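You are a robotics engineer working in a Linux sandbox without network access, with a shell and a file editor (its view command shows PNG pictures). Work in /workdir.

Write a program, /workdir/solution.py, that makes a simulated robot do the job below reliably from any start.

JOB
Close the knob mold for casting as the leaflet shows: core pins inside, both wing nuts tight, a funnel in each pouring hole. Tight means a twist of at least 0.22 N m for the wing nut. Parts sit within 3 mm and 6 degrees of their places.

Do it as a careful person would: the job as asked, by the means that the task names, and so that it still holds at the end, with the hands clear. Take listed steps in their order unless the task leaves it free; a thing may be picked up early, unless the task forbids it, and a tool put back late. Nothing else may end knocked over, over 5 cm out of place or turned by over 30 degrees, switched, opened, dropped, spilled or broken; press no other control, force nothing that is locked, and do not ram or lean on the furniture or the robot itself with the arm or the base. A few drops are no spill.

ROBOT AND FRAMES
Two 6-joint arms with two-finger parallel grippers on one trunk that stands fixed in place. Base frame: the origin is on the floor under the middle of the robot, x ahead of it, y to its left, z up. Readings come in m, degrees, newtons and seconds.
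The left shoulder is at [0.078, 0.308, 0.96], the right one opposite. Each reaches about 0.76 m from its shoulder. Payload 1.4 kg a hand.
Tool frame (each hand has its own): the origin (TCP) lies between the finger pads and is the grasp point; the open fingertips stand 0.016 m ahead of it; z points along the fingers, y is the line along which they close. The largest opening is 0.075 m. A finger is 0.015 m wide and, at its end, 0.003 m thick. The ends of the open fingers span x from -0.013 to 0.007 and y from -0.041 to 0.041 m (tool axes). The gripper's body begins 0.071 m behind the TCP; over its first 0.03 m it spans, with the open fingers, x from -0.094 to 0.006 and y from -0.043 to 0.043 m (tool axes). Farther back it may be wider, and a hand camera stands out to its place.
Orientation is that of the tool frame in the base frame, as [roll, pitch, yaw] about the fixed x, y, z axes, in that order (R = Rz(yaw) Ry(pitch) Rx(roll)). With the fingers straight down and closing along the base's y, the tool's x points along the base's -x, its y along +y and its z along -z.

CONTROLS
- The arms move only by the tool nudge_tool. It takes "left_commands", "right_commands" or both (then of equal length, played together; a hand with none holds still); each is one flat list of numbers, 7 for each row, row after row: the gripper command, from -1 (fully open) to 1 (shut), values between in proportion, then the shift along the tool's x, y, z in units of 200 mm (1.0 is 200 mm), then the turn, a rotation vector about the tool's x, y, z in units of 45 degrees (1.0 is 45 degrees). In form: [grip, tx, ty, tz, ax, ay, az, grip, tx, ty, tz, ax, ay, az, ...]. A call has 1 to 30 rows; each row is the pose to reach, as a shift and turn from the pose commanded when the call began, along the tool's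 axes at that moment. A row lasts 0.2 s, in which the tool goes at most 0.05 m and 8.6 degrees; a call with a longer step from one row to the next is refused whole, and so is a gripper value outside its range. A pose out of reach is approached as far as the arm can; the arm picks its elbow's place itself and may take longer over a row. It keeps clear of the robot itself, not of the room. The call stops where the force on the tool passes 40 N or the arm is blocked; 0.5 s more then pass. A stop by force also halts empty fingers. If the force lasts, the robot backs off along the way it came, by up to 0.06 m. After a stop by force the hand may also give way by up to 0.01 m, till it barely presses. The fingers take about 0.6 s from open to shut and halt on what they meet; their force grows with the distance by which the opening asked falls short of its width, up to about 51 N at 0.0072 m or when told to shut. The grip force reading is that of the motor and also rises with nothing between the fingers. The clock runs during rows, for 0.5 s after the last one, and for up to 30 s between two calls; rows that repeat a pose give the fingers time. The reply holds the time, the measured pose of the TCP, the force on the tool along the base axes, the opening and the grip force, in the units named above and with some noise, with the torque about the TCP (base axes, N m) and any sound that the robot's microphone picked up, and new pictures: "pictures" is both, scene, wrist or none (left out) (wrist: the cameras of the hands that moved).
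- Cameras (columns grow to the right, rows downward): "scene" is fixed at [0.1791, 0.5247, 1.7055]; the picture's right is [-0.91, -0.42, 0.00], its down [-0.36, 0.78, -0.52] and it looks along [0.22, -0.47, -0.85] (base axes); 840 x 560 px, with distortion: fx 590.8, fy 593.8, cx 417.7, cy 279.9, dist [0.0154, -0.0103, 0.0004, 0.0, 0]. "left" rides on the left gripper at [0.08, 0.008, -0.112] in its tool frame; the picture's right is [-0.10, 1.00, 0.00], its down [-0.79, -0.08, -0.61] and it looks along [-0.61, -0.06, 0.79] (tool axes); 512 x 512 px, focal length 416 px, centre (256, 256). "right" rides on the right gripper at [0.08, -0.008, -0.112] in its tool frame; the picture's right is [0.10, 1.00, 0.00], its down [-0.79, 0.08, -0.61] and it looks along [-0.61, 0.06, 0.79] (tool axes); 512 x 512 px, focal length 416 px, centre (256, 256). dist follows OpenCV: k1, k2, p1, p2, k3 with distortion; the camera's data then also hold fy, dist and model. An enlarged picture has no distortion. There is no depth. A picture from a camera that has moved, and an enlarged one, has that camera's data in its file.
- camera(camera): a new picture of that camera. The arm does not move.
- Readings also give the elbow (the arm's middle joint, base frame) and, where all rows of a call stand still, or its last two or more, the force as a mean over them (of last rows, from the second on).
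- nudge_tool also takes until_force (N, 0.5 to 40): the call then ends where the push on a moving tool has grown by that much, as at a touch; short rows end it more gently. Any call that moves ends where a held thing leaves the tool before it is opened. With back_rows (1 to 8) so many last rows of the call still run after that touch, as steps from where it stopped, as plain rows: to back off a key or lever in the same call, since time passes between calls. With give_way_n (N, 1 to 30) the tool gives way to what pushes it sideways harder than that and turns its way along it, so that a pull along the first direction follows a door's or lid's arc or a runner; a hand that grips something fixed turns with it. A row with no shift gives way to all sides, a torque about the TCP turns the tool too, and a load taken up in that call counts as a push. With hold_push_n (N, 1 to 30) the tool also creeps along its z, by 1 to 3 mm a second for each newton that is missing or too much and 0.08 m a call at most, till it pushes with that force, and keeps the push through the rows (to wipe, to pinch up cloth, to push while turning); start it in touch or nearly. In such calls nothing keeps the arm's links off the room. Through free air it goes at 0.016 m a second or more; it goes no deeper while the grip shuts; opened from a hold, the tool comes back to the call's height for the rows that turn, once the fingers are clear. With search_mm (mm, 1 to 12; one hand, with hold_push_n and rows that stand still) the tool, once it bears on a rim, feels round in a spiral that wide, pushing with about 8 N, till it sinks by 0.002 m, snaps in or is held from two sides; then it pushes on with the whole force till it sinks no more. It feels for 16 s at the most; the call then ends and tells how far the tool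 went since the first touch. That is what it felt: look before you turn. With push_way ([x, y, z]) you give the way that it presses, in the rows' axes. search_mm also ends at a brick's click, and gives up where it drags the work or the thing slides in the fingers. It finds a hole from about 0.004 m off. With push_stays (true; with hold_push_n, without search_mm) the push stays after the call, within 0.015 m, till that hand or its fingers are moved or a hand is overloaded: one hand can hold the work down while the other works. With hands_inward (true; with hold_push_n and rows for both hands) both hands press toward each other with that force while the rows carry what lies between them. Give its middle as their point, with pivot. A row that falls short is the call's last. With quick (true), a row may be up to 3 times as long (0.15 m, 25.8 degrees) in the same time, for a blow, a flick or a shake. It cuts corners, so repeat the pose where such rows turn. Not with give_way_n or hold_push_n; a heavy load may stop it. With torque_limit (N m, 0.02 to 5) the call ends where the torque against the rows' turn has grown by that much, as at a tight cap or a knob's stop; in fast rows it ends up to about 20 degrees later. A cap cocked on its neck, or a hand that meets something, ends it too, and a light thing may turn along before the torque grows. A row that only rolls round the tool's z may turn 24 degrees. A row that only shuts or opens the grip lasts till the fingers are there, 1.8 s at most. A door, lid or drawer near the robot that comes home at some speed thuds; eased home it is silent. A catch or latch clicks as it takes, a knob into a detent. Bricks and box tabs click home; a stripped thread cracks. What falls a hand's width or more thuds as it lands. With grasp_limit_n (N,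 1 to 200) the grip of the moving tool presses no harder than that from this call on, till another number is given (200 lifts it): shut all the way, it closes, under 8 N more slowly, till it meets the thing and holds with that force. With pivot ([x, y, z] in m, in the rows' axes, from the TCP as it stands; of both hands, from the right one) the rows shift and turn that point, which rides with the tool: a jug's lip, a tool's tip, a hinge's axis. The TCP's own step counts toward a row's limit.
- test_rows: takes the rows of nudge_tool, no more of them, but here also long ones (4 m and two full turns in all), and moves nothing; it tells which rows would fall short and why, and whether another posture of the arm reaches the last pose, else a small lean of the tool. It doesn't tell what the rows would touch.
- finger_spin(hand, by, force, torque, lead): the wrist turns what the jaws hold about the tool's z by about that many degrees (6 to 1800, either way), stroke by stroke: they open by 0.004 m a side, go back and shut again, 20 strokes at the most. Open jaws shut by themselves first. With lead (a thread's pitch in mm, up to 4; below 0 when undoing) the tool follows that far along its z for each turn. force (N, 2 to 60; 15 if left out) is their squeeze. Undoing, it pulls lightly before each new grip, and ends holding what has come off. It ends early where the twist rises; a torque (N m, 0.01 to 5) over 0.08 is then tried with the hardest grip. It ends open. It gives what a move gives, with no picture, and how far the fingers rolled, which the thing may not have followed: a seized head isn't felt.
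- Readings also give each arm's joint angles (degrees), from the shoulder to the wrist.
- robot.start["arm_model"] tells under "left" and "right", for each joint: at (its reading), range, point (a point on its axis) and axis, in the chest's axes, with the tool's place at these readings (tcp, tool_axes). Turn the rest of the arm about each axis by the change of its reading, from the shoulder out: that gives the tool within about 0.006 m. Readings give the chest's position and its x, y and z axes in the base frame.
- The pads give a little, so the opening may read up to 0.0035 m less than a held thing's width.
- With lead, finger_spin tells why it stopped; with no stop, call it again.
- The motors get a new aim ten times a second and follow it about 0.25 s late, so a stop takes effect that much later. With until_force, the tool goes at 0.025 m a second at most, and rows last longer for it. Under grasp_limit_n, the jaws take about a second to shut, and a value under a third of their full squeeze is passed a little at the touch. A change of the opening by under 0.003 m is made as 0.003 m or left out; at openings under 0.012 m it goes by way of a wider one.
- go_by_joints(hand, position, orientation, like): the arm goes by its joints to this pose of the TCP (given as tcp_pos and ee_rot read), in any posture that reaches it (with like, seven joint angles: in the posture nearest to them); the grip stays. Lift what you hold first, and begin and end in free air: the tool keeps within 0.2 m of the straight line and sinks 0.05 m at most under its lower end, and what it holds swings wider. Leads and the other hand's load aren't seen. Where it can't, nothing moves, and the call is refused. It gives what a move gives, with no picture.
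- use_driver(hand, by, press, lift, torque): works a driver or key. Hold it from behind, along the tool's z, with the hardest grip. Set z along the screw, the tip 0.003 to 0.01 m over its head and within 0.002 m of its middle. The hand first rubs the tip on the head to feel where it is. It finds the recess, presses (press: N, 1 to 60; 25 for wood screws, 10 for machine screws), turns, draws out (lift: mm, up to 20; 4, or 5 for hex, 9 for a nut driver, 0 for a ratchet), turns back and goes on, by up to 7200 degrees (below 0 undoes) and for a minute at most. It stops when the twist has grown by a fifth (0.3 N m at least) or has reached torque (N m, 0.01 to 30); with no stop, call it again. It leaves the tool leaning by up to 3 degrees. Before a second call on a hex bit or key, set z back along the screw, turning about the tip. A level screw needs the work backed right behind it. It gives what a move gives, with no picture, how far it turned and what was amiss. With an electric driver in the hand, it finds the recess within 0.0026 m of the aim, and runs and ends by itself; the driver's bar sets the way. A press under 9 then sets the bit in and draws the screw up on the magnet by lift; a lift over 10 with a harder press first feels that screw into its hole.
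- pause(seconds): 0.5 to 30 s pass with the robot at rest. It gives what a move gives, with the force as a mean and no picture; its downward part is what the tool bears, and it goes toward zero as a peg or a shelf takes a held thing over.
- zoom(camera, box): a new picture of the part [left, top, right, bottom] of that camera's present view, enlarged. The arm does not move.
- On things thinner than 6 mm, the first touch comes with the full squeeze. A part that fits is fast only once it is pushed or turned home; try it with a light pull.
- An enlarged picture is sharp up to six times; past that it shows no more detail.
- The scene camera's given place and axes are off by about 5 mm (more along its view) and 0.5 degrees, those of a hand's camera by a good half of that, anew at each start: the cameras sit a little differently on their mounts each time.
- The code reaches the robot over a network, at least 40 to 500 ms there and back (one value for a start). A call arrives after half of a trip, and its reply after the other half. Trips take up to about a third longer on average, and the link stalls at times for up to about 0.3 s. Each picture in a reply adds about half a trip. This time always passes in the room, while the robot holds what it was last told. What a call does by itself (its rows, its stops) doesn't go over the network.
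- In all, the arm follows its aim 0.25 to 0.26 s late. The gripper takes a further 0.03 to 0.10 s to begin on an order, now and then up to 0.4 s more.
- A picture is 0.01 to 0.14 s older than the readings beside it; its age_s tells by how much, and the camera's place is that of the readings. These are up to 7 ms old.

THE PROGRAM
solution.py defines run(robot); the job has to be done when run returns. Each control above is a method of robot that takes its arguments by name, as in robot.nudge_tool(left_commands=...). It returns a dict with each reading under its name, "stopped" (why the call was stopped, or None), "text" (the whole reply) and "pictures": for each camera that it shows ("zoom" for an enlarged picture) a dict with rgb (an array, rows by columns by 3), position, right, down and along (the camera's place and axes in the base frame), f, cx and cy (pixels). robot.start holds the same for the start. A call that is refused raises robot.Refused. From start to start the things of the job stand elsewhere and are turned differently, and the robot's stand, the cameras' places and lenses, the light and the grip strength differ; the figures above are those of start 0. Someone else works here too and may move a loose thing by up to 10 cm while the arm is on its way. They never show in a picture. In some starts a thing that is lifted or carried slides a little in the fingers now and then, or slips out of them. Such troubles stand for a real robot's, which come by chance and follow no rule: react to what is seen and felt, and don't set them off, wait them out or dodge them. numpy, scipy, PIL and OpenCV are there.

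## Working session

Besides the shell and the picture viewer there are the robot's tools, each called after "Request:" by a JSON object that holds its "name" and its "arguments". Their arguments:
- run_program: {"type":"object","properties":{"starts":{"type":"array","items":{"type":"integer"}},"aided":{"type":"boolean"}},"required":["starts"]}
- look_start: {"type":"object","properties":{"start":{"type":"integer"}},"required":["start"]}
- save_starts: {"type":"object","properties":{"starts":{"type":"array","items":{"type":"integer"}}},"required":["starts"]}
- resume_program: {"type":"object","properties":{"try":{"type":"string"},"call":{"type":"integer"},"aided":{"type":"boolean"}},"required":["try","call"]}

Start 0 reads:
clock: 0.0
left_tcp_pos: [0.2821, 0.4277, 0.9687]
left_ee_rot: [179.5, -0.9, 179.7]
left_ft_force: [0.7, 0.0, 0.3]
left_wrist_torque: [0.02, 0.01, -0.01]
left_opening: 0.0749
left_finger_force: 0.1
left_joint angles: [-25.1, 5.6, 0.0, 101.5, 73.5, 90.8, -25.4]
left_elbow: [0.101, 0.319, 1.2227]
right_tcp_pos: [0.2991, -0.1486, 1.0105]
right_ee_rot: [179.4, 0.1, -179.8]
right_ft_force: [0.1, -0.7, -0.2]
right_wrist_torque: [0.02, 0.02, -0.02]
right_opening: 0.0749
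right_finger_force: 0.1
right_joint angles: [27.9, 10.8, 0.0, 85.8, 83.1, 89.5, 27.8]
right_elbow: [0.121, -0.2681, 1.219]
chest position: [-0.0, -0.0001, 0.96]
chest axes: [[1.0, 0.0004, 0.0], [-0.0004, 1.0, 0.0], [0.0, 0.0, 1.0]]
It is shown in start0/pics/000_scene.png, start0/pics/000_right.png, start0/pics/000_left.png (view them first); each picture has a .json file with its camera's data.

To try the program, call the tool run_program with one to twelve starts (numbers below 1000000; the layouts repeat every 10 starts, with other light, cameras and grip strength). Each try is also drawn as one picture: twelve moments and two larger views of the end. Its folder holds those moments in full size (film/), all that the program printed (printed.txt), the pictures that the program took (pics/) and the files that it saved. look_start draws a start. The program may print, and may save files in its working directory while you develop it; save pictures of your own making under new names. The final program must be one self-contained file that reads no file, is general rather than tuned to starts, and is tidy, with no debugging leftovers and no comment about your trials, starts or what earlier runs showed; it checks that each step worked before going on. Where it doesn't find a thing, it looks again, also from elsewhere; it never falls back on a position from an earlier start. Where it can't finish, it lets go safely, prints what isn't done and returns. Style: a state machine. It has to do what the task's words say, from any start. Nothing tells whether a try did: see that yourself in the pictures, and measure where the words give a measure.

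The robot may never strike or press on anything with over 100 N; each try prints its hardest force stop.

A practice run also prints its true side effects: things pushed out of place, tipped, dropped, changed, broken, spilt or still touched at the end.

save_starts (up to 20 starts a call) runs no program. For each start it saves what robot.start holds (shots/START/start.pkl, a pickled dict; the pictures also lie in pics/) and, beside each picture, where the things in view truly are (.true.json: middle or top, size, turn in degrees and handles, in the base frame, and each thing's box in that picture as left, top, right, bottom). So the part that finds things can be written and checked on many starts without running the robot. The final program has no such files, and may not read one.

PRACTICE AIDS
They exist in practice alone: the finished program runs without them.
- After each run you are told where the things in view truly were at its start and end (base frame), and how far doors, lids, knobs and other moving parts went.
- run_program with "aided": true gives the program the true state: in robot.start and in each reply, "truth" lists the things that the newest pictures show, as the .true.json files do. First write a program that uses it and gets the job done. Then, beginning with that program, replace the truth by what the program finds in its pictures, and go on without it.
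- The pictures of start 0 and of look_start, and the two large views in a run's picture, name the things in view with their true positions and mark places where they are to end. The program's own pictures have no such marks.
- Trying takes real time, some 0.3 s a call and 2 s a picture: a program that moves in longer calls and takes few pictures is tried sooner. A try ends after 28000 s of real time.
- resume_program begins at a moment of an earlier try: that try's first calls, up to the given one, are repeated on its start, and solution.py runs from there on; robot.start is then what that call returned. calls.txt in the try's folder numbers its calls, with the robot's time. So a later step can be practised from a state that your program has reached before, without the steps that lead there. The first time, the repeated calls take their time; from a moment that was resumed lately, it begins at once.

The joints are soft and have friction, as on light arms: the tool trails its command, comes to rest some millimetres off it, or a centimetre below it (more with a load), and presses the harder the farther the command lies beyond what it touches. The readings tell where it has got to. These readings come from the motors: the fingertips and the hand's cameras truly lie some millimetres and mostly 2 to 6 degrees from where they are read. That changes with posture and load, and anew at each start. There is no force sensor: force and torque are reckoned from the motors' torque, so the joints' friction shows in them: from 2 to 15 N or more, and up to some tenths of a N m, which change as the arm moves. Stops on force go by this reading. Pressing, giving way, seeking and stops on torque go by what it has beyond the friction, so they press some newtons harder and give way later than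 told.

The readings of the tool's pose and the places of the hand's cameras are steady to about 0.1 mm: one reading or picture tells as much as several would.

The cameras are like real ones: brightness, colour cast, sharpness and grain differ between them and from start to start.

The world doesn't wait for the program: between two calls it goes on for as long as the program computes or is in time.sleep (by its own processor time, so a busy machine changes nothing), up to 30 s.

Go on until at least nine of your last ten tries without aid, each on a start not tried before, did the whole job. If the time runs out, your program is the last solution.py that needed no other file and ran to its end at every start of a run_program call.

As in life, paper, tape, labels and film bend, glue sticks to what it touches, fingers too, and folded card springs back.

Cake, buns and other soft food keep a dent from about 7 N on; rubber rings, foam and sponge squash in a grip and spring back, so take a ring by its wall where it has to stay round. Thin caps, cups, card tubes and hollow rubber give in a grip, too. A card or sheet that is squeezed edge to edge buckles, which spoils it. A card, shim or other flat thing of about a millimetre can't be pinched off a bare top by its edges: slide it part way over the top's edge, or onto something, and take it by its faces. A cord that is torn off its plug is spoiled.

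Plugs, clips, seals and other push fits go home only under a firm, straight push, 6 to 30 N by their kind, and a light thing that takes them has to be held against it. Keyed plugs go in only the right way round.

```bash
cd /workdir; ls -laR . | head -50; cat start0/pics/*.json; nproc; free -g
```

```text
.:
total 16
drwxr-xr-x  4 agent agent 4096 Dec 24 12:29 .
drwxr-xr-x 22 root  root  4096 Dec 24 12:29 ..
drwxr-xr-x  2 agent agent 4096 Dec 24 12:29 pics
drwxr-xr-x  3 agent agent 4096 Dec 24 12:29 start0

./pics:
total 8
drwxr-xr-x 2 agent agent 4096 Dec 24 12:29 .
drwxr-xr-x 4 agent agent 4096 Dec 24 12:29 ..

./start0:
total 12
drwxr-xr-x 3 agent agent 4096 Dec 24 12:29 .
drwxr-xr-x 4 agent agent 4096 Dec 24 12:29 ..
drwxr-xr-x 2 agent agent 4096 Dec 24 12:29 pics

./start0/pics:
total 1228
drwxr-xr-x 2 agent agent   4096 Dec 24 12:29 .
drwxr-xr-x 3 agent agent   4096 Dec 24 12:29 ..
-rw-r--r-- 1 agent agent    198 Jan  1  1970 000_left.json
-rw-r--r-- 1 agent agent 274238 Jan  1  1970 000_left.png
-rw-r--r-- 1 agent agent    195 Jan  1  1970 000_right.json
-rw-r--r-- 1 agent agent 344828 Jan  1  1970 000_right.png
-rw-r--r-- 1 agent agent    272 Jan  1  1970 000_scene.json
-rw-r--r-- 1 agent agent 610732 Jan  1  1970 000_scene.png
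{"position": [0.2039, 0.434, 1.0818], "right": [0.1026, 0.9947, 0.0058], "down": [0.7957, -0.0855, 0.5996], "along": [0.5969, -0.0568, -0.8003], "f": 415.8, "cx": 256.0, "cy": 256.0, "age_s": 0.033}{"position": [0.2186, -0.1586, 1.1211], "right": [-0.1, 0.9949, 0.0085], "down": [0.7852, 0.0736, 0.6148], "along": [0.6111, 0.0681, -0.7886], "f": 415.8, "cx": 256.0, "cy": 256.0, "age_s": 0.03}{"position": [0.1791, 0.5247, 1.7055], "right": [-0.909, -0.4169, 0.0], "down": [-0.3559, 0.7761, -0.5206], "along": [0.217, -0.4732, -0.8538], "f": 590.8, "cx": 417.7, "cy": 279.9, "fy": 593.8, "dist": [0.0154, -0.0103, 0.0004, 0.0, 0], "model": "radial", "age_s": 0.094}2
               total        used        free      shared  buff/cache   available
Mem:               3           0           3           0           0           3
Swap:              0           0           0
```

View /workdir/start0/pics/000_scene.png

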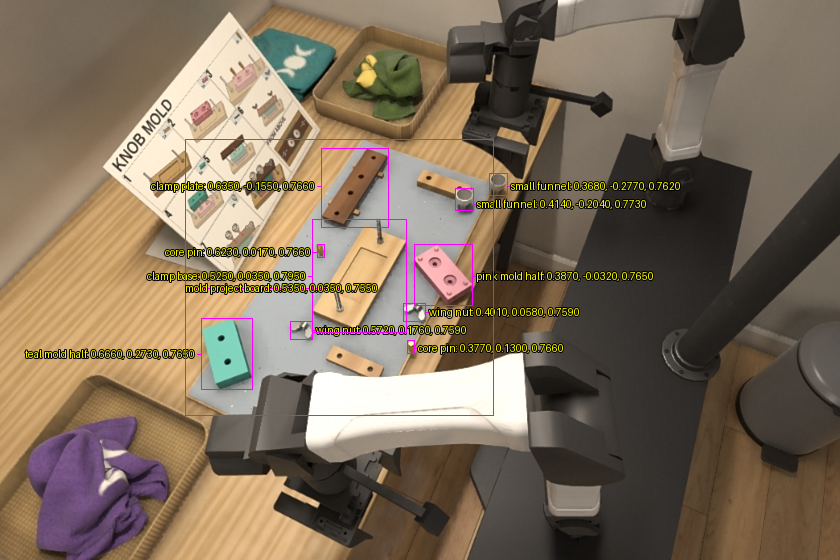

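View /workdir/start0/pics/000_right.png

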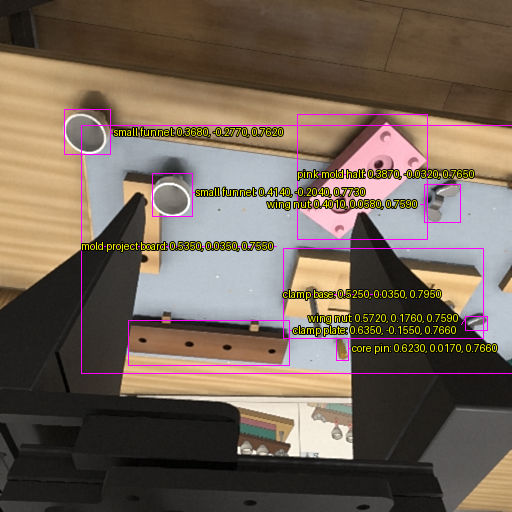

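View /workdir/start0/pics/000_left.png

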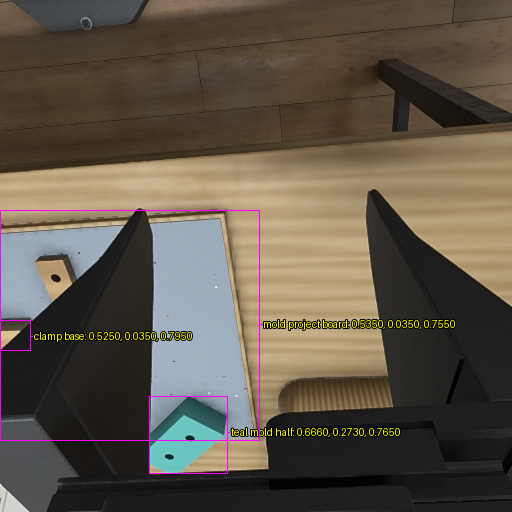

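Request:
{"name": "save_starts", "arguments": {"starts": [0,1,2,3,4,5,6,7,8,9,10,11,12,13,14,15,16,17,18,19]}}

```text
shots/0: start.pkl, pics/000_scene.true.json, pics/000_right.true.json, pics/000_left.true.json
shots/1: start.pkl, pics/000_scene.true.json, pics/000_right.true.json, pics/000_left.true.json
shots/2: start.pkl, pics/000_scene.true.json, pics/000_right.true.json, pics/000_left.true.json
shots/3: start.pkl, pics/000_scene.true.json, pics/000_right.true.json, pics/000_left.true.json
shots/4: start.pkl, pics/000_scene.true.json, pics/000_right.true.json, pics/000_left.true.json
shots/5: start.pkl, pics/000_scene.true.json, pics/000_right.true.json, pics/000_left.true.json
shots/6: start.pkl, pics/000_scene.true.json, pics/000_right.true.json, pics/000_left.true.json
shots/7: start.pkl, pics/000_scene.true.json, pics/000_right.true.json, pics/000_left.true.json
shots/8: start.pkl, pics/000_scene.true.json, pics/000_right.true.json, pics/000_left.true.json
shots/9: start.pkl, pics/000_scene.true.json, pics/000_right.true.json, pics/000_left.true.json
shots/10: start.pkl, pics/000_scene.true.json, pics/000_right.true.json, pics/000_left.true.json
shots/11: start.pkl, pics/000_scene.true.json, pics/000_right.true.json, pics/000_left.true.json
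shots/12: start.pkl, pics/000_scene.true.json, pics/000_right.true.json, pics/000_left.true.json
shots/13: start.pkl, pics/000_scene.true.json, pics/000_right.true.json, pics/000_left.true.json
shots/14: start.pkl, pics/000_scene.true.json, pics/000_right.true.json, pics/000_left.true.json
shots/15: start.pkl, pics/000_scene.true.json, pics/000_right.true.json, pics/000_left.true.json
shots/16: start.pkl, pics/000_scene.true.json, pics/000_right.true.json, pics/000_left.true.json
shots/17: start.pkl, pics/000_scene.true.json, pics/000_right.true.json, pics/000_left.true.json
shots/18: start.pkl, pics/000_scene.true.json, pics/000_right.true.json, pics/000_left.true.json
shots/19: start.pkl, pics/000_scene.true.json, pics/000_right.true.json, pics/000_left.true.json
```

```bash
cd /workdir; ls -R shots/0; cat shots/0/pics/000_scene.true.json; echo; python3 -c "
import pickle,numpy as np
d=pickle.load(open('shots/0/start.pkl','rb'))
for k,v in d.items():
    if k=='pictures':
        for c,p in v.items(): print(c,{a:(b.shape if a=='rgb' else b) for a,b in p.items()})
    else: print(k,':',v)
"; python3 -V; pip list 2>/dev/null
```

```text
shots/0:
pics
start.pkl

shots/0/pics:
000_left.json
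000_left.png
000_left.true.json
000_right.json
000_right.png
000_right.true.json
000_scene.json
000_scene.png
000_scene.true.json
{"time_s": 0.0, "things": [{"name": "pink mold half", "centre": [0.387, -0.032, 0.765], "size": [0.11, 0.056, 0.029], "yaw": -30.0, "tilt": 0, "foot_top_z": [0.751, 0.78], "box": [414, 244, 472, 305]}, {"name": "teal mold half", "centre": [0.666, 0.273, 0.765], "size": [0.11, 0.056, 0.028], "yaw": 137.0, "tilt": 0, "foot_top_z": [0.751, 0.779], "box": [201, 318, 252, 389]}, {"name": "clamp plate", "centre": [0.635, -0.155, 0.766], "size": [0.2, 0.05, 0.01], "yaw": -90.0, "tilt": 0, "foot_top_z": [0.761, 0.771], "box": [321, 148, 388, 227]}, {"name": "core pin", "centre": [0.377, 0.13, 0.766], "size": [0.012, 0.012, 0.03], "yaw": -135.0, "tilt": 0, "foot_top_z": [0.751, 0.781], "box": [407, 340, 414, 353]}, {"name": "small funnel", "centre": [0.414, -0.204, 0.773], "size": [0.034, 0.034, 0.045], "yaw": 139.0, "tilt": 0, "foot_top_z": [0.751, 0.796], "box": [455, 188, 473, 210]}, {"name": "core pin", "centre": [0.623, 0.017, 0.766], "size": [0.012, 0.012, 0.03], "yaw": -171.0, "tilt": 0, "foot_top_z": [0.751, 0.781], "box": [317, 244, 324, 257]}, {"name": "small funnel", "centre": [0.368, -0.277, 0.762], "size": [0.034, 0.034, 0.045], "yaw": 20.0, "tilt": 0, "foot_top_z": [0.74, 0.785], "box": [489, 173, 507, 195]}, {"name": "wing nut", "centre": [0.401, 0.058, 0.759], "size": [0.044, 0.017, 0.023], "yaw": 171.0, "tilt": 90, "foot_top_z": [0.751, 0.768], "box": [403, 303, 425, 321]}, {"name": "wing nut", "centre": [0.572, 0.176, 0.759], "size": [0.044, 0.017, 0.023], "yaw": 177.0, "tilt": 90, "foot_top_z": [0.751, 0.768], "box": [290, 321, 312, 339]}, {"name": "clamp base", "centre": [0.525, 0.035, 0.795], "size": [0.21, 0.09, 0.088], "yaw": -90.0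, "tilt": 0, "foot_top_z": [0.751, 0.839], "box": [312, 219, 406, 332]}, {"name": "mold project board", "centre": [0.535, 0.035, 0.755], "size": [0.66, 0.32, 0.03], "yaw": -90.0, "tilt": 0, "foot_top_z": [0.74, 0.77], "box": [185, 139, 493, 415]}]}
stopped : None
text : clock: 0.0
left_tcp_pos: [0.2821, 0.4277, 0.9687]
left_ee_rot: [179.5, -0.9, 179.7]
left_ft_force: [0.7, 0.0, 0.3]
left_wrist_torque: [0.02, 0.01, -0.01]
left_opening: 0.0749
left_finger_force: 0.1
left_joint angles: [-25.1, 5.6, 0.0, 101.5, 73.5, 90.8, -25.4]
left_elbow: [0.101, 0.319, 1.2227]
right_tcp_pos: [0.2991, -0.1486, 1.0105]
right_ee_rot: [179.4, 0.1, -179.8]
right_ft_force: [0.1, -0.7, -0.2]
right_wrist_torque: [0.02, 0.02, -0.02]
right_opening: 0.0749
right_finger_force: 0.1
right_joint angles: [27.9, 10.8, 0.0, 85.8, 83.1, 89.5, 27.8]
right_elbow: [0.121, -0.2681, 1.219]
chest position: [-0.0, -0.0001, 0.96]
chest axes: [[1.0, 0.0004, 0.0], [-0.0004, 1.0, 0.0], [0.0, 0.0, 1.0]]
clock : 0.0
left_tcp_pos : [0.2821, 0.4277, 0.9687]
left_ee_rot : [179.5, -0.9, 179.7]
left_ft_force : [0.7, 0.0, 0.3]
left_wrist_torque : [0.02, 0.01, -0.01]
left_opening : 0.0749
left_finger_force : 0.1
left_joint angles : [-25.1, 5.6, 0.0, 101.5, 73.5, 90.8, -25.4]
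left_elbow : [0.101, 0.319, 1.2227]
right_tcp_pos : [0.2991, -0.1486, 1.0105]
right_ee_rot : [179.4, 0.1, -179.8]
right_ft_force : [0.1, -0.7, -0.2]
right_wrist_torque : [0.02, 0.02, -0.02]
right_opening : 0.0749
right_finger_force : 0.1
right_joint angles : [27.9, 10.8, 0.0, 85.8, 83.1, 89.5, 27.8]
right_elbow : [0.121, -0.2681, 1.219]
chest position : [-0.0, -0.0001, 0.96]
chest axes : [[1.0, 0.0004, 0.0], [-0.0004, 1.0, 0.0], [0.0, 0.0, 1.0]]
scene {'position': array([0.1791, 0.5247, 1.7055]), 'right': array([-0.909 , -0.4169,  0.    ]), 'down': array([-0.3559,  0.7761, -0.5206]), 'along': array([ 0.217 , -0.4732, -0.8538]), 'f': 590.8, 'cx': 417.7, 'cy': 279.9, 'fy': 593.8, 'dist': array([ 0.0154, -0.0103,  0.0004,  0.    ,  0.    ]), 'model': 'radial', 'age_s': 0.094, 'rgb': (560, 840, 3)}
right {'position': array([ 0.2186, -0.1586,  1.1211]), 'right': array([-0.1   ,  0.9949,  0.0085]), 'down': array([0.7852, 0.0736, 0.6148]), 'along': array([ 0.6111,  0.0681, -0.7886]), 'f': 415.8, 'cx': 256.0, 'cy': 256.0, 'age_s': 0.03, 'rgb': (512, 512, 3)}
left {'position': array([0.2039, 0.434 , 1.0818]), 'right': array([0.1026, 0.9947, 0.0058]), 'down': array([ 0.7957, -0.0855,  0.5996]), 'along': array([ 0.5969, -0.0568, -0.8003]), 'f': 415.8, 'cx': 256.0, 'cy': 256.0, 'age_s': 0.033, 'rgb': (512, 512, 3)}
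arm_model : {'left': {'at': [-25.1, 5.58, 0.0, 101.47, 73.54, 90.85, -25.38], 'range': [[-148.0, 173.0], [-88.0, 118.0], [0.0, 0.0], [2.0, 175.0], [-88.0, 88.0], [2.0, 178.0], [-118.0, 118.0]], 'point': [[0.06, 0.3, -0.0409], [0.0781, 0.3085, 0.0], [0.0781, 0.3085, 0.0], [0.1014, 0.3193, 0.2628], [0.3294, 0.4262, 0.2483], [0.3645, 0.4426, 0.1739], [0.3282, 0.4262, 0.139]], 'axis': [[0.0, 0.0, -1.0], [-0.4242, 0.9056, 0.0], [0.0, 0.0, 0.0], [-0.4242, 0.9056, 0.0], [-0.4242, 0.9056, 0.0], [0.9055, 0.4242, -0.0102], [0.0155, -0.0091, 0.9998]], 'slides': [False, False, False, False, False, False, False], 'tcp': [0.2821, 0.4276, 0.0087], 'tool_axes': [[-0.9999, 0.005, 0.0155], [0.0051, 0.9999, 0.009], [-0.0155, 0.0091, -0.9998]]}, 'right': {'at': [27.91, 10.76, 0.0, 85.82, 83.05, 89.55, 27.77], 'range': [[-148.0, 173.0], [-88.0, 118.0], [0.0, 0.0], [2.0, 175.0], [-88.0, 88.0], [2.0, 178.0], [-118.0, 118.0]], 'point': [[0.06, -0.3, -0.0409], [0.0777, -0.2906, 0.0], [0.0777, -0.2906, 0.0], [0.1212, -0.2676, 0.2594], [0.3424, -0.1504, 0.2909], [0.3777, -0.1317, 0.2172], [0.3429, -0.1499, 0.1816]], 'axis': [[0.0, 0.0, 1.0], [-0.468, 0.8837, 0.0], [0.0, 0.0, 0.0], [-0.468, 0.8837, 0.0], [-0.468, 0.8837, 0.0], [-0.8837, -0.468, -0.0066], [0.0021, 0.01, -0.9999]], 'slides': [False, False, False, False, False, False, False], 'tcp': [0.2992, -0.1487, 0.0505], 'tool_axes': [[-1.0, -0.0024, -0.0021], [-0.0024, 0.9999, 0.01], [0.0021, 0.01, -0.9999]]}}
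Python 3.13.15
```

```bash
cd /workdir; python3 -c "
import json,pickle
for s in range(20):
    d=json.load(open(f'shots/{s}/pics/000_scene.true.json'))
    st=pickle.load(open(f'shots/{s}/start.pkl','rb'))
    print('---',s, st['left_tcp_pos'],st['right_tcp_pos'],st['chest position'],st['pictures']['scene']['position'], st['pictures']['scene']['f'])
    if s<11:
      for t in d['things']: print('  ',t['name'],t['centre'],t['size'],t['yaw'],t['tilt'],t['foot_top_z'], {k:v for k,v in t.items() if k not in ('name','centre','size','yaw','tilt','foot_top_z','box')} or '')
"; python3 -c "
import numpy,scipy,cv2,PIL;print(numpy.__version__,scipy.__version__,cv2.__version__,PIL.__version__)
import importlib
for m in ['matplotlib','torch','sklearn','mujoco','numba','skimage']:
    try: importlib.import_module(m);print(m,'ok')
    except Exception as e: print(m,'no')
"; which gcc g++ cc
```

```text
--- 0 [0.2821, 0.4277, 0.9687] [0.2991, -0.1486, 1.0105] [-0.0, -0.0001, 0.96] [0.1791 0.5247 1.7055] 590.8
   pink mold half [0.387, -0.032, 0.765] [0.11, 0.056, 0.029] -30.0 0 [0.751, 0.78] 
   teal mold half [0.666, 0.273, 0.765] [0.11, 0.056, 0.028] 137.0 0 [0.751, 0.779] 
   clamp plate [0.635, -0.155, 0.766] [0.2, 0.05, 0.01] -90.0 0 [0.761, 0.771] 
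   core pin [0.377, 0.13, 0.766] [0.012, 0.012, 0.03] -135.0 0 [0.751, 0.781] 
   small funnel [0.414, -0.204, 0.773] [0.034, 0.034, 0.045] 139.0 0 [0.751, 0.796] 
   core pin [0.623, 0.017, 0.766] [0.012, 0.012, 0.03] -171.0 0 [0.751, 0.781] 
   small funnel [0.368, -0.277, 0.762] [0.034, 0.034, 0.045] 20.0 0 [0.74, 0.785] 
   wing nut [0.401, 0.058, 0.759] [0.044, 0.017, 0.023] 171.0 90 [0.751, 0.768] 
   wing nut [0.572, 0.176, 0.759] [0.044, 0.017, 0.023] 177.0 90 [0.751, 0.768] 
   clamp base [0.525, 0.035, 0.795] [0.21, 0.09, 0.088] -90.0 0 [0.751, 0.839] 
   mold project board [0.535, 0.035, 0.755] [0.66, 0.32, 0.03] -90.0 0 [0.74, 0.77] 
--- 1 [0.2923, 0.4168, 0.9711] [0.2967, -0.256, 0.9732] [0.0001, -0.0, 0.96] [-0.1357  1.5431  1.4784] 754.0
   pink mold half [0.404, 0.001, 0.765] [0.11, 0.056, 0.029] 25.0 0 [0.751, 0.78] 
   teal mold half [0.665, 0.045, 0.765] [0.11, 0.056, 0.028] -144.0 0 [0.751, 0.779] 
   clamp plate [0.635, -0.155, 0.766] [0.2, 0.05, 0.01] -90.0 0 [0.761, 0.771] 
   core pin [0.643, 0.129, 0.766] [0.012, 0.012, 0.03] 165.0 0 [0.751, 0.781] 
   small funnel [0.363, -0.295, 0.762] [0.034, 0.034, 0.045] 123.0 0 [0.74, 0.785] 
   core pin [0.56, 0.239, 0.766] [0.012, 0.012, 0.03] -106.0 0 [0.751, 0.781] 
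   small funnel [0.538, -0.286, 0.773] [0.034, 0.034, 0.045] -127.0 0 [0.751, 0.796] 
   wing nut [0.402, -0.235, 0.759] [0.044, 0.017, 0.023] -90.0 90 [0.751, 0.768] 
   wing nut [0.384, 0.093, 0.759] [0.044, 0.017, 0.023] -4.0 90 [0.751, 0.768] 
   clamp base [0.525, 0.035, 0.795] [0.21, 0.09, 0.088] -90.0 0 [0.751, 0.839] 
   mold project board [0.535, 0.035, 0.755] [0.66, 0.32, 0.03] -90.0 0 [0.74, 0.77] 
--- 2 [0.2948, 0.1559, 0.9731] [0.3003, -0.1438, 1.0255] [0.0001, 0.0001, 0.9602] [0.3584 0.9155 1.1583] 746.5
   pink mold half [0.411, 0.344, 0.765] [0.11, 0.056, 0.029] 24.0 0 [0.751, 0.78] 
   teal mold half [0.641, 0.076, 0.765] [0.11, 0.056, 0.028] -86.0 0 [0.751, 0.779] 
   clamp plate [0.635, -0.105, 0.766] [0.2, 0.05, 0.01] -90.0 0 [0.761, 0.771] 
   core pin [0.507, 0.29, 0.766] [0.012, 0.012, 0.03] -55.0 0 [0.751, 0.781] 
   small funnel [0.363, 0.1, 0.762] [0.034, 0.034, 0.045] 158.0 0 [0.74, 0.785] 
   core pin [0.383, -0.014, 0.766] [0.012, 0.012, 0.03] -57.0 0 [0.751, 0.781] 
   small funnel [0.568, -0.176, 0.773] [0.034, 0.034, 0.045] -63.0 0 [0.751, 0.796] 
   wing nut [0.389, -0.072, 0.759] [0.044, 0.017, 0.023] -121.0 90 [0.751, 0.768] 
   wing nut [0.38, -0.139, 0.759] [0.044, 0.017, 0.023] -114.0 90 [0.751, 0.768] 
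   clamp base [0.525, 0.085, 0.795] [0.21, 0.09, 0.088] -90.0 0 [0.751, 0.839] 
   mold project board [0.535, 0.085, 0.755] [0.66, 0.32, 0.03] -90.0 0 [0.74, 0.77] 
--- 3 [0.3054, 0.1325, 0.9731] [0.2948, -0.1571, 0.999] [-0.0, 0.0001, 0.9599] [0.1979 0.936  1.0699] 735.4
   pink mold half [0.308, 0.387, 0.765] [0.11, 0.056, 0.029] -128.0 0 [0.751, 0.78] 
   teal mold half [0.496, 0.318, 0.765] [0.11, 0.056, 0.028] 50.0 0 [0.751, 0.779] 
   clamp plate [0.535, -0.105, 0.766] [0.2, 0.05, 0.01] -90.0 0 [0.761, 0.771] 
   core pin [0.315, 0.077, 0.766] [0.012, 0.012, 0.03] -64.0 0 [0.751, 0.781] 
   small funnel [0.472, -0.176, 0.773] [0.034, 0.034, 0.045] 168.0 0 [0.751, 0.796] 
   core pin [0.309, 0.018, 0.766] [0.012, 0.012, 0.03] 14.0 0 [0.751, 0.781] 
   small funnel [0.332, -0.265, 0.752] [0.034, 0.034, 0.045] -27.0 70 [0.724, 0.779] 
   wing nut [0.323, 0.154, 0.759] [0.044, 0.017, 0.023] -154.0 90 [0.751, 0.768] 
   wing nut [0.61, 0.069, 0.751] [0.044, 0.017, 0.023] -59.0 0 [0.74, 0.763] 
   clamp base [0.425, 0.085, 0.795] [0.21, 0.09, 0.088] -90.0 0 [0.751, 0.839] 
   mold project board [0.435, 0.085, 0.755] [0.66, 0.32, 0.03] -90.0 0 [0.74, 0.77] 
--- 4 [0.2731, 0.4491, 1.0059] [0.2889, -0.1672, 1.0312] [-0.0, -0.0001, 0.96] [-0.2303  1.5429  1.2832] 754.0
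   pink mold half [0.508, 0.24, 0.765] [0.11, 0.056, 0.029] 98.0 0 [0.751, 0.78] 
   teal mold half [0.631, 0.214, 0.765] [0.11, 0.056, 0.028] -88.0 0 [0.751, 0.779] 
   clamp plate [0.585, -0.155, 0.766] [0.2, 0.05, 0.01] -90.0 0 [0.761, 0.771] 
   core pin [0.557, 0.33, 0.766] [0.012, 0.012, 0.03] 19.0 0 [0.751, 0.781] 
   small funnel [0.38, -0.288, 0.773] [0.034, 0.034, 0.045] -21.0 0 [0.751, 0.796] 
   core pin [0.419, 0.311, 0.766] [0.012, 0.012, 0.03] -153.0 0 [0.751, 0.781] 
   small funnel [0.394, -0.028, 0.773] [0.034, 0.034, 0.045] -61.0 0 [0.751, 0.796] 
   wing nut [0.344, 0.047, 0.759] [0.044, 0.017, 0.023] 87.0 90 [0.751, 0.768] 
   wing nut [0.57, 0.003, 0.759] [0.044, 0.017, 0.023] -41.0 90 [0.751, 0.768] 
   clamp base [0.475, 0.035, 0.795] [0.21, 0.09, 0.088] -90.0 0 [0.751, 0.839] 
   mold project board [0.485, 0.035, 0.755] [0.66, 0.32, 0.03] -90.0 0 [0.74, 0.77] 
--- 5 [0.3143, 0.1112, 0.974] [0.3378, -0.2036, 0.9731] [0.0001, -0.0, 0.96] [0.1642 0.8672 1.085 ] 754.0
   pink mold half [0.388, 0.114, 0.765] [0.11, 0.056, 0.029] -1.0 0 [0.751, 0.78] 
   teal mold half [0.455, 0.315, 0.765] [0.11, 0.056, 0.028] -128.0 0 [0.751, 0.779] 
   clamp plate [0.635, -0.155, 0.766] [0.2, 0.05, 0.01] -90.0 0 [0.761, 0.771] 
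   core pin [0.396, -0.068, 0.766] [0.012, 0.012, 0.03] 49.0 0 [0.751, 0.781] 
   small funnel [0.394, -0.245, 0.773] [0.034, 0.034, 0.045] -17.0 0 [0.751, 0.796] 
   core pin [0.406, -0.031, 0.766] [0.012, 0.012, 0.03] -24.0 0 [0.751, 0.781] 
   small funnel [0.439, 0.032, 0.773] [0.034, 0.034, 0.045] -125.0 0 [0.751, 0.796] 
   wing nut [0.648, -0.023, 0.759] [0.044, 0.017, 0.023] 28.0 90 [0.751, 0.768] 
   wing nut [0.365, 0.028, 0.751] [0.044, 0.017, 0.023] -24.0 109 [0.733, 0.77] 
   clamp base [0.525, 0.035, 0.795] [0.21, 0.09, 0.088] -90.0 0 [0.751, 0.839] 
   mold project board [0.535, 0.035, 0.755] [0.66, 0.32, 0.03] -90.0 0 [0.74, 0.77] 
--- 6 [0.3161, 0.239, 1.0286] [0.2677, -0.0583, 0.9727] [0.0001, -0.0, 0.9602] [0.0438 0.9508 1.0969] 754.0
   pink mold half [0.458, 0.388, 0.765] [0.11, 0.056, 0.029] 126.0 0 [0.751, 0.78] 
   teal mold half [0.573, 0.245, 0.765] [0.11, 0.056, 0.028] 73.0 0 [0.751, 0.779] 
   clamp plate [0.535, -0.005, 0.766] [0.2, 0.05, 0.01] -90.0 0 [0.761, 0.771] 
   core pin [0.53, 0.483, 0.766] [0.012, 0.012, 0.03] 121.0 0 [0.751, 0.781] 
   small funnel [0.444, -0.063, 0.773] [0.034, 0.034, 0.045] 97.0 0 [0.751, 0.796] 
   core pin [0.454, 0.501, 0.766] [0.012, 0.012, 0.03] 146.0 0 [0.751, 0.781] 
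   small funnel [0.41, -0.135, 0.773] [0.034, 0.034, 0.045] -102.0 0 [0.751, 0.796] 
   wing nut [0.329, 0.154, 0.759] [0.044, 0.017, 0.023] -79.0 90 [0.751, 0.768] 
   wing nut [0.267, 0.209, 0.75] [0.044, 0.017, 0.023] 25.0 81 [0.732, 0.768] 
   clamp base [0.425, 0.185, 0.795] [0.21, 0.09, 0.088] -90.0 0 [0.751, 0.839] 
   mold project board [0.435, 0.185, 0.755] [0.66, 0.32, 0.03] -90.0 0 [0.74, 0.77] 
--- 7 [0.3026, 0.1416, 0.9749] [0.3193, -0.0951, 0.9728] [0.0001, 0.0001, 0.9598] [0.1201 0.0754 1.8049] 643.4
   pink mold half [0.245, 0.315, 0.765] [0.11, 0.056, 0.029] 51.0 0 [0.751, 0.78] 
   teal mold half [0.507, 0.372, 0.765] [0.11, 0.056, 0.028] -13.0 0 [0.751, 0.779] 
   clamp plate [0.485, -0.105, 0.766] [0.2, 0.05, 0.01] -90.0 0 [0.761, 0.771] 
   core pin [0.417, 0.311, 0.766] [0.012, 0.012, 0.03] -25.0 0 [0.751, 0.781] 
   small funnel [0.387, -0.221, 0.773] [0.034, 0.034, 0.045] -106.0 0 [0.751, 0.796] 
   core pin [0.242, 0.13, 0.766] [0.012, 0.012, 0.03] -57.0 0 [0.751, 0.781] 
   small funnel [0.216, 0.028, 0.762] [0.034, 0.034, 0.045] 160.0 0 [0.74, 0.785] 
   wing nut [0.304, -0.131, 0.759] [0.044, 0.017, 0.023] -162.0 90 [0.751, 0.768] 
   wing nut [0.271, 0.084, 0.759] [0.044, 0.017, 0.023] -11.0 90 [0.751, 0.768] 
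   clamp base [0.375, 0.085, 0.795] [0.21, 0.09, 0.088] -90.0 0 [0.751, 0.839] 
   mold project board [0.385, 0.085, 0.755] [0.66, 0.32, 0.03] -90.0 0 [0.74, 0.77] 
   mold leaflet [0.691, -0.016, 0.873] [0.42, 0.193, 0.265] -82.0 0 [0.74, 1.005] 
--- 8 [0.3344, 0.2114, 0.9722] [0.2899, -0.4186, 0.9701] [-0.0, 0.0, 0.9598] [-0.2058  0.7972  1.2423] 702.9
   pink mold half [0.284, 0.476, 0.765] [0.11, 0.056, 0.029] -120.0 0 [0.751, 0.78] 
   teal mold half [0.425, 0.409, 0.765] [0.11, 0.056, 0.028] 177.0 0 [0.751, 0.779] 
   clamp plate [0.485, -0.005, 0.766] [0.2, 0.05, 0.01] -90.0 0 [0.761, 0.771] 
   core pin [0.574, 0.347, 0.746] [0.012, 0.012, 0.03] 89.0 90 [0.738, 0.754] 
   small funnel [0.552, 0.012, 0.762] [0.034, 0.034, 0.045] 79.0 0 [0.74, 0.785] 
   core pin [0.467, 0.223, 0.766] [0.012, 0.012, 0.03] -44.0 0 [0.751, 0.781] 
   small funnel [0.553, -0.075, 0.762] [0.034, 0.034, 0.045] -5.0 0 [0.74, 0.785] 
   wing nut [0.336, 0.002, 0.759] [0.044, 0.017, 0.023] 61.0 90 [0.751, 0.768] 
   wing nut [0.419, -0.05, 0.759] [0.044, 0.017, 0.023] -9.0 90 [0.751, 0.768] 
   clamp base [0.375, 0.185, 0.795] [0.21, 0.09, 0.088] -90.0 0 [0.751, 0.839] 
   mold project board [0.385, 0.185, 0.755] [0.66, 0.32, 0.03] -90.0 0 [0.74, 0.77] 
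2.3.5 1.16.1 4.12.0 12.3.0
matplotlib no
torch no
sklearn no
mujoco ok
numba no
skimage noTraceback (most recent call last):
  File "<string>", line 8, in <module>
    for t in d['things']: print('  ',t['name'],t['centre'],t['size'],t['yaw'],t['tilt'],t['foot_top_z'], {k:v for k,v in t.items() if k not in ('name','centre','size','yaw','tilt','foot_top_z','box')} or '')
                                                           ~^^^^^^^^
KeyError: 'size'
which: no gcc in (/usr/local/sbin:/usr/local/bin:/usr/sbin:/usr/bin:/sbin:/bin)
which: no g++ in (/usr/local/sbin:/usr/local/bin:/usr/sbin:/usr/bin:/sbin:/bin)
which: no cc in (/usr/local/sbin:/usr/local/bin:/usr/sbin:/usr/bin:/sbin:/bin)
```

```bash
cd /workdir; mkdir -p v; python3 -c "
from PIL import Image
for k,ss in enumerate([(1,2,3,4),(5,6,7,8),(9,10,11,12)]):
    W=Image.new('RGB',(1680,1120))
    for i,s in enumerate(ss):
        W.paste(Image.open(f'shots/{s}/pics/000_scene.png'),((i%2)*840,(i//2)*560))
    W.save(f'v/m{k}.png')
"
```

```text
(no output)
```

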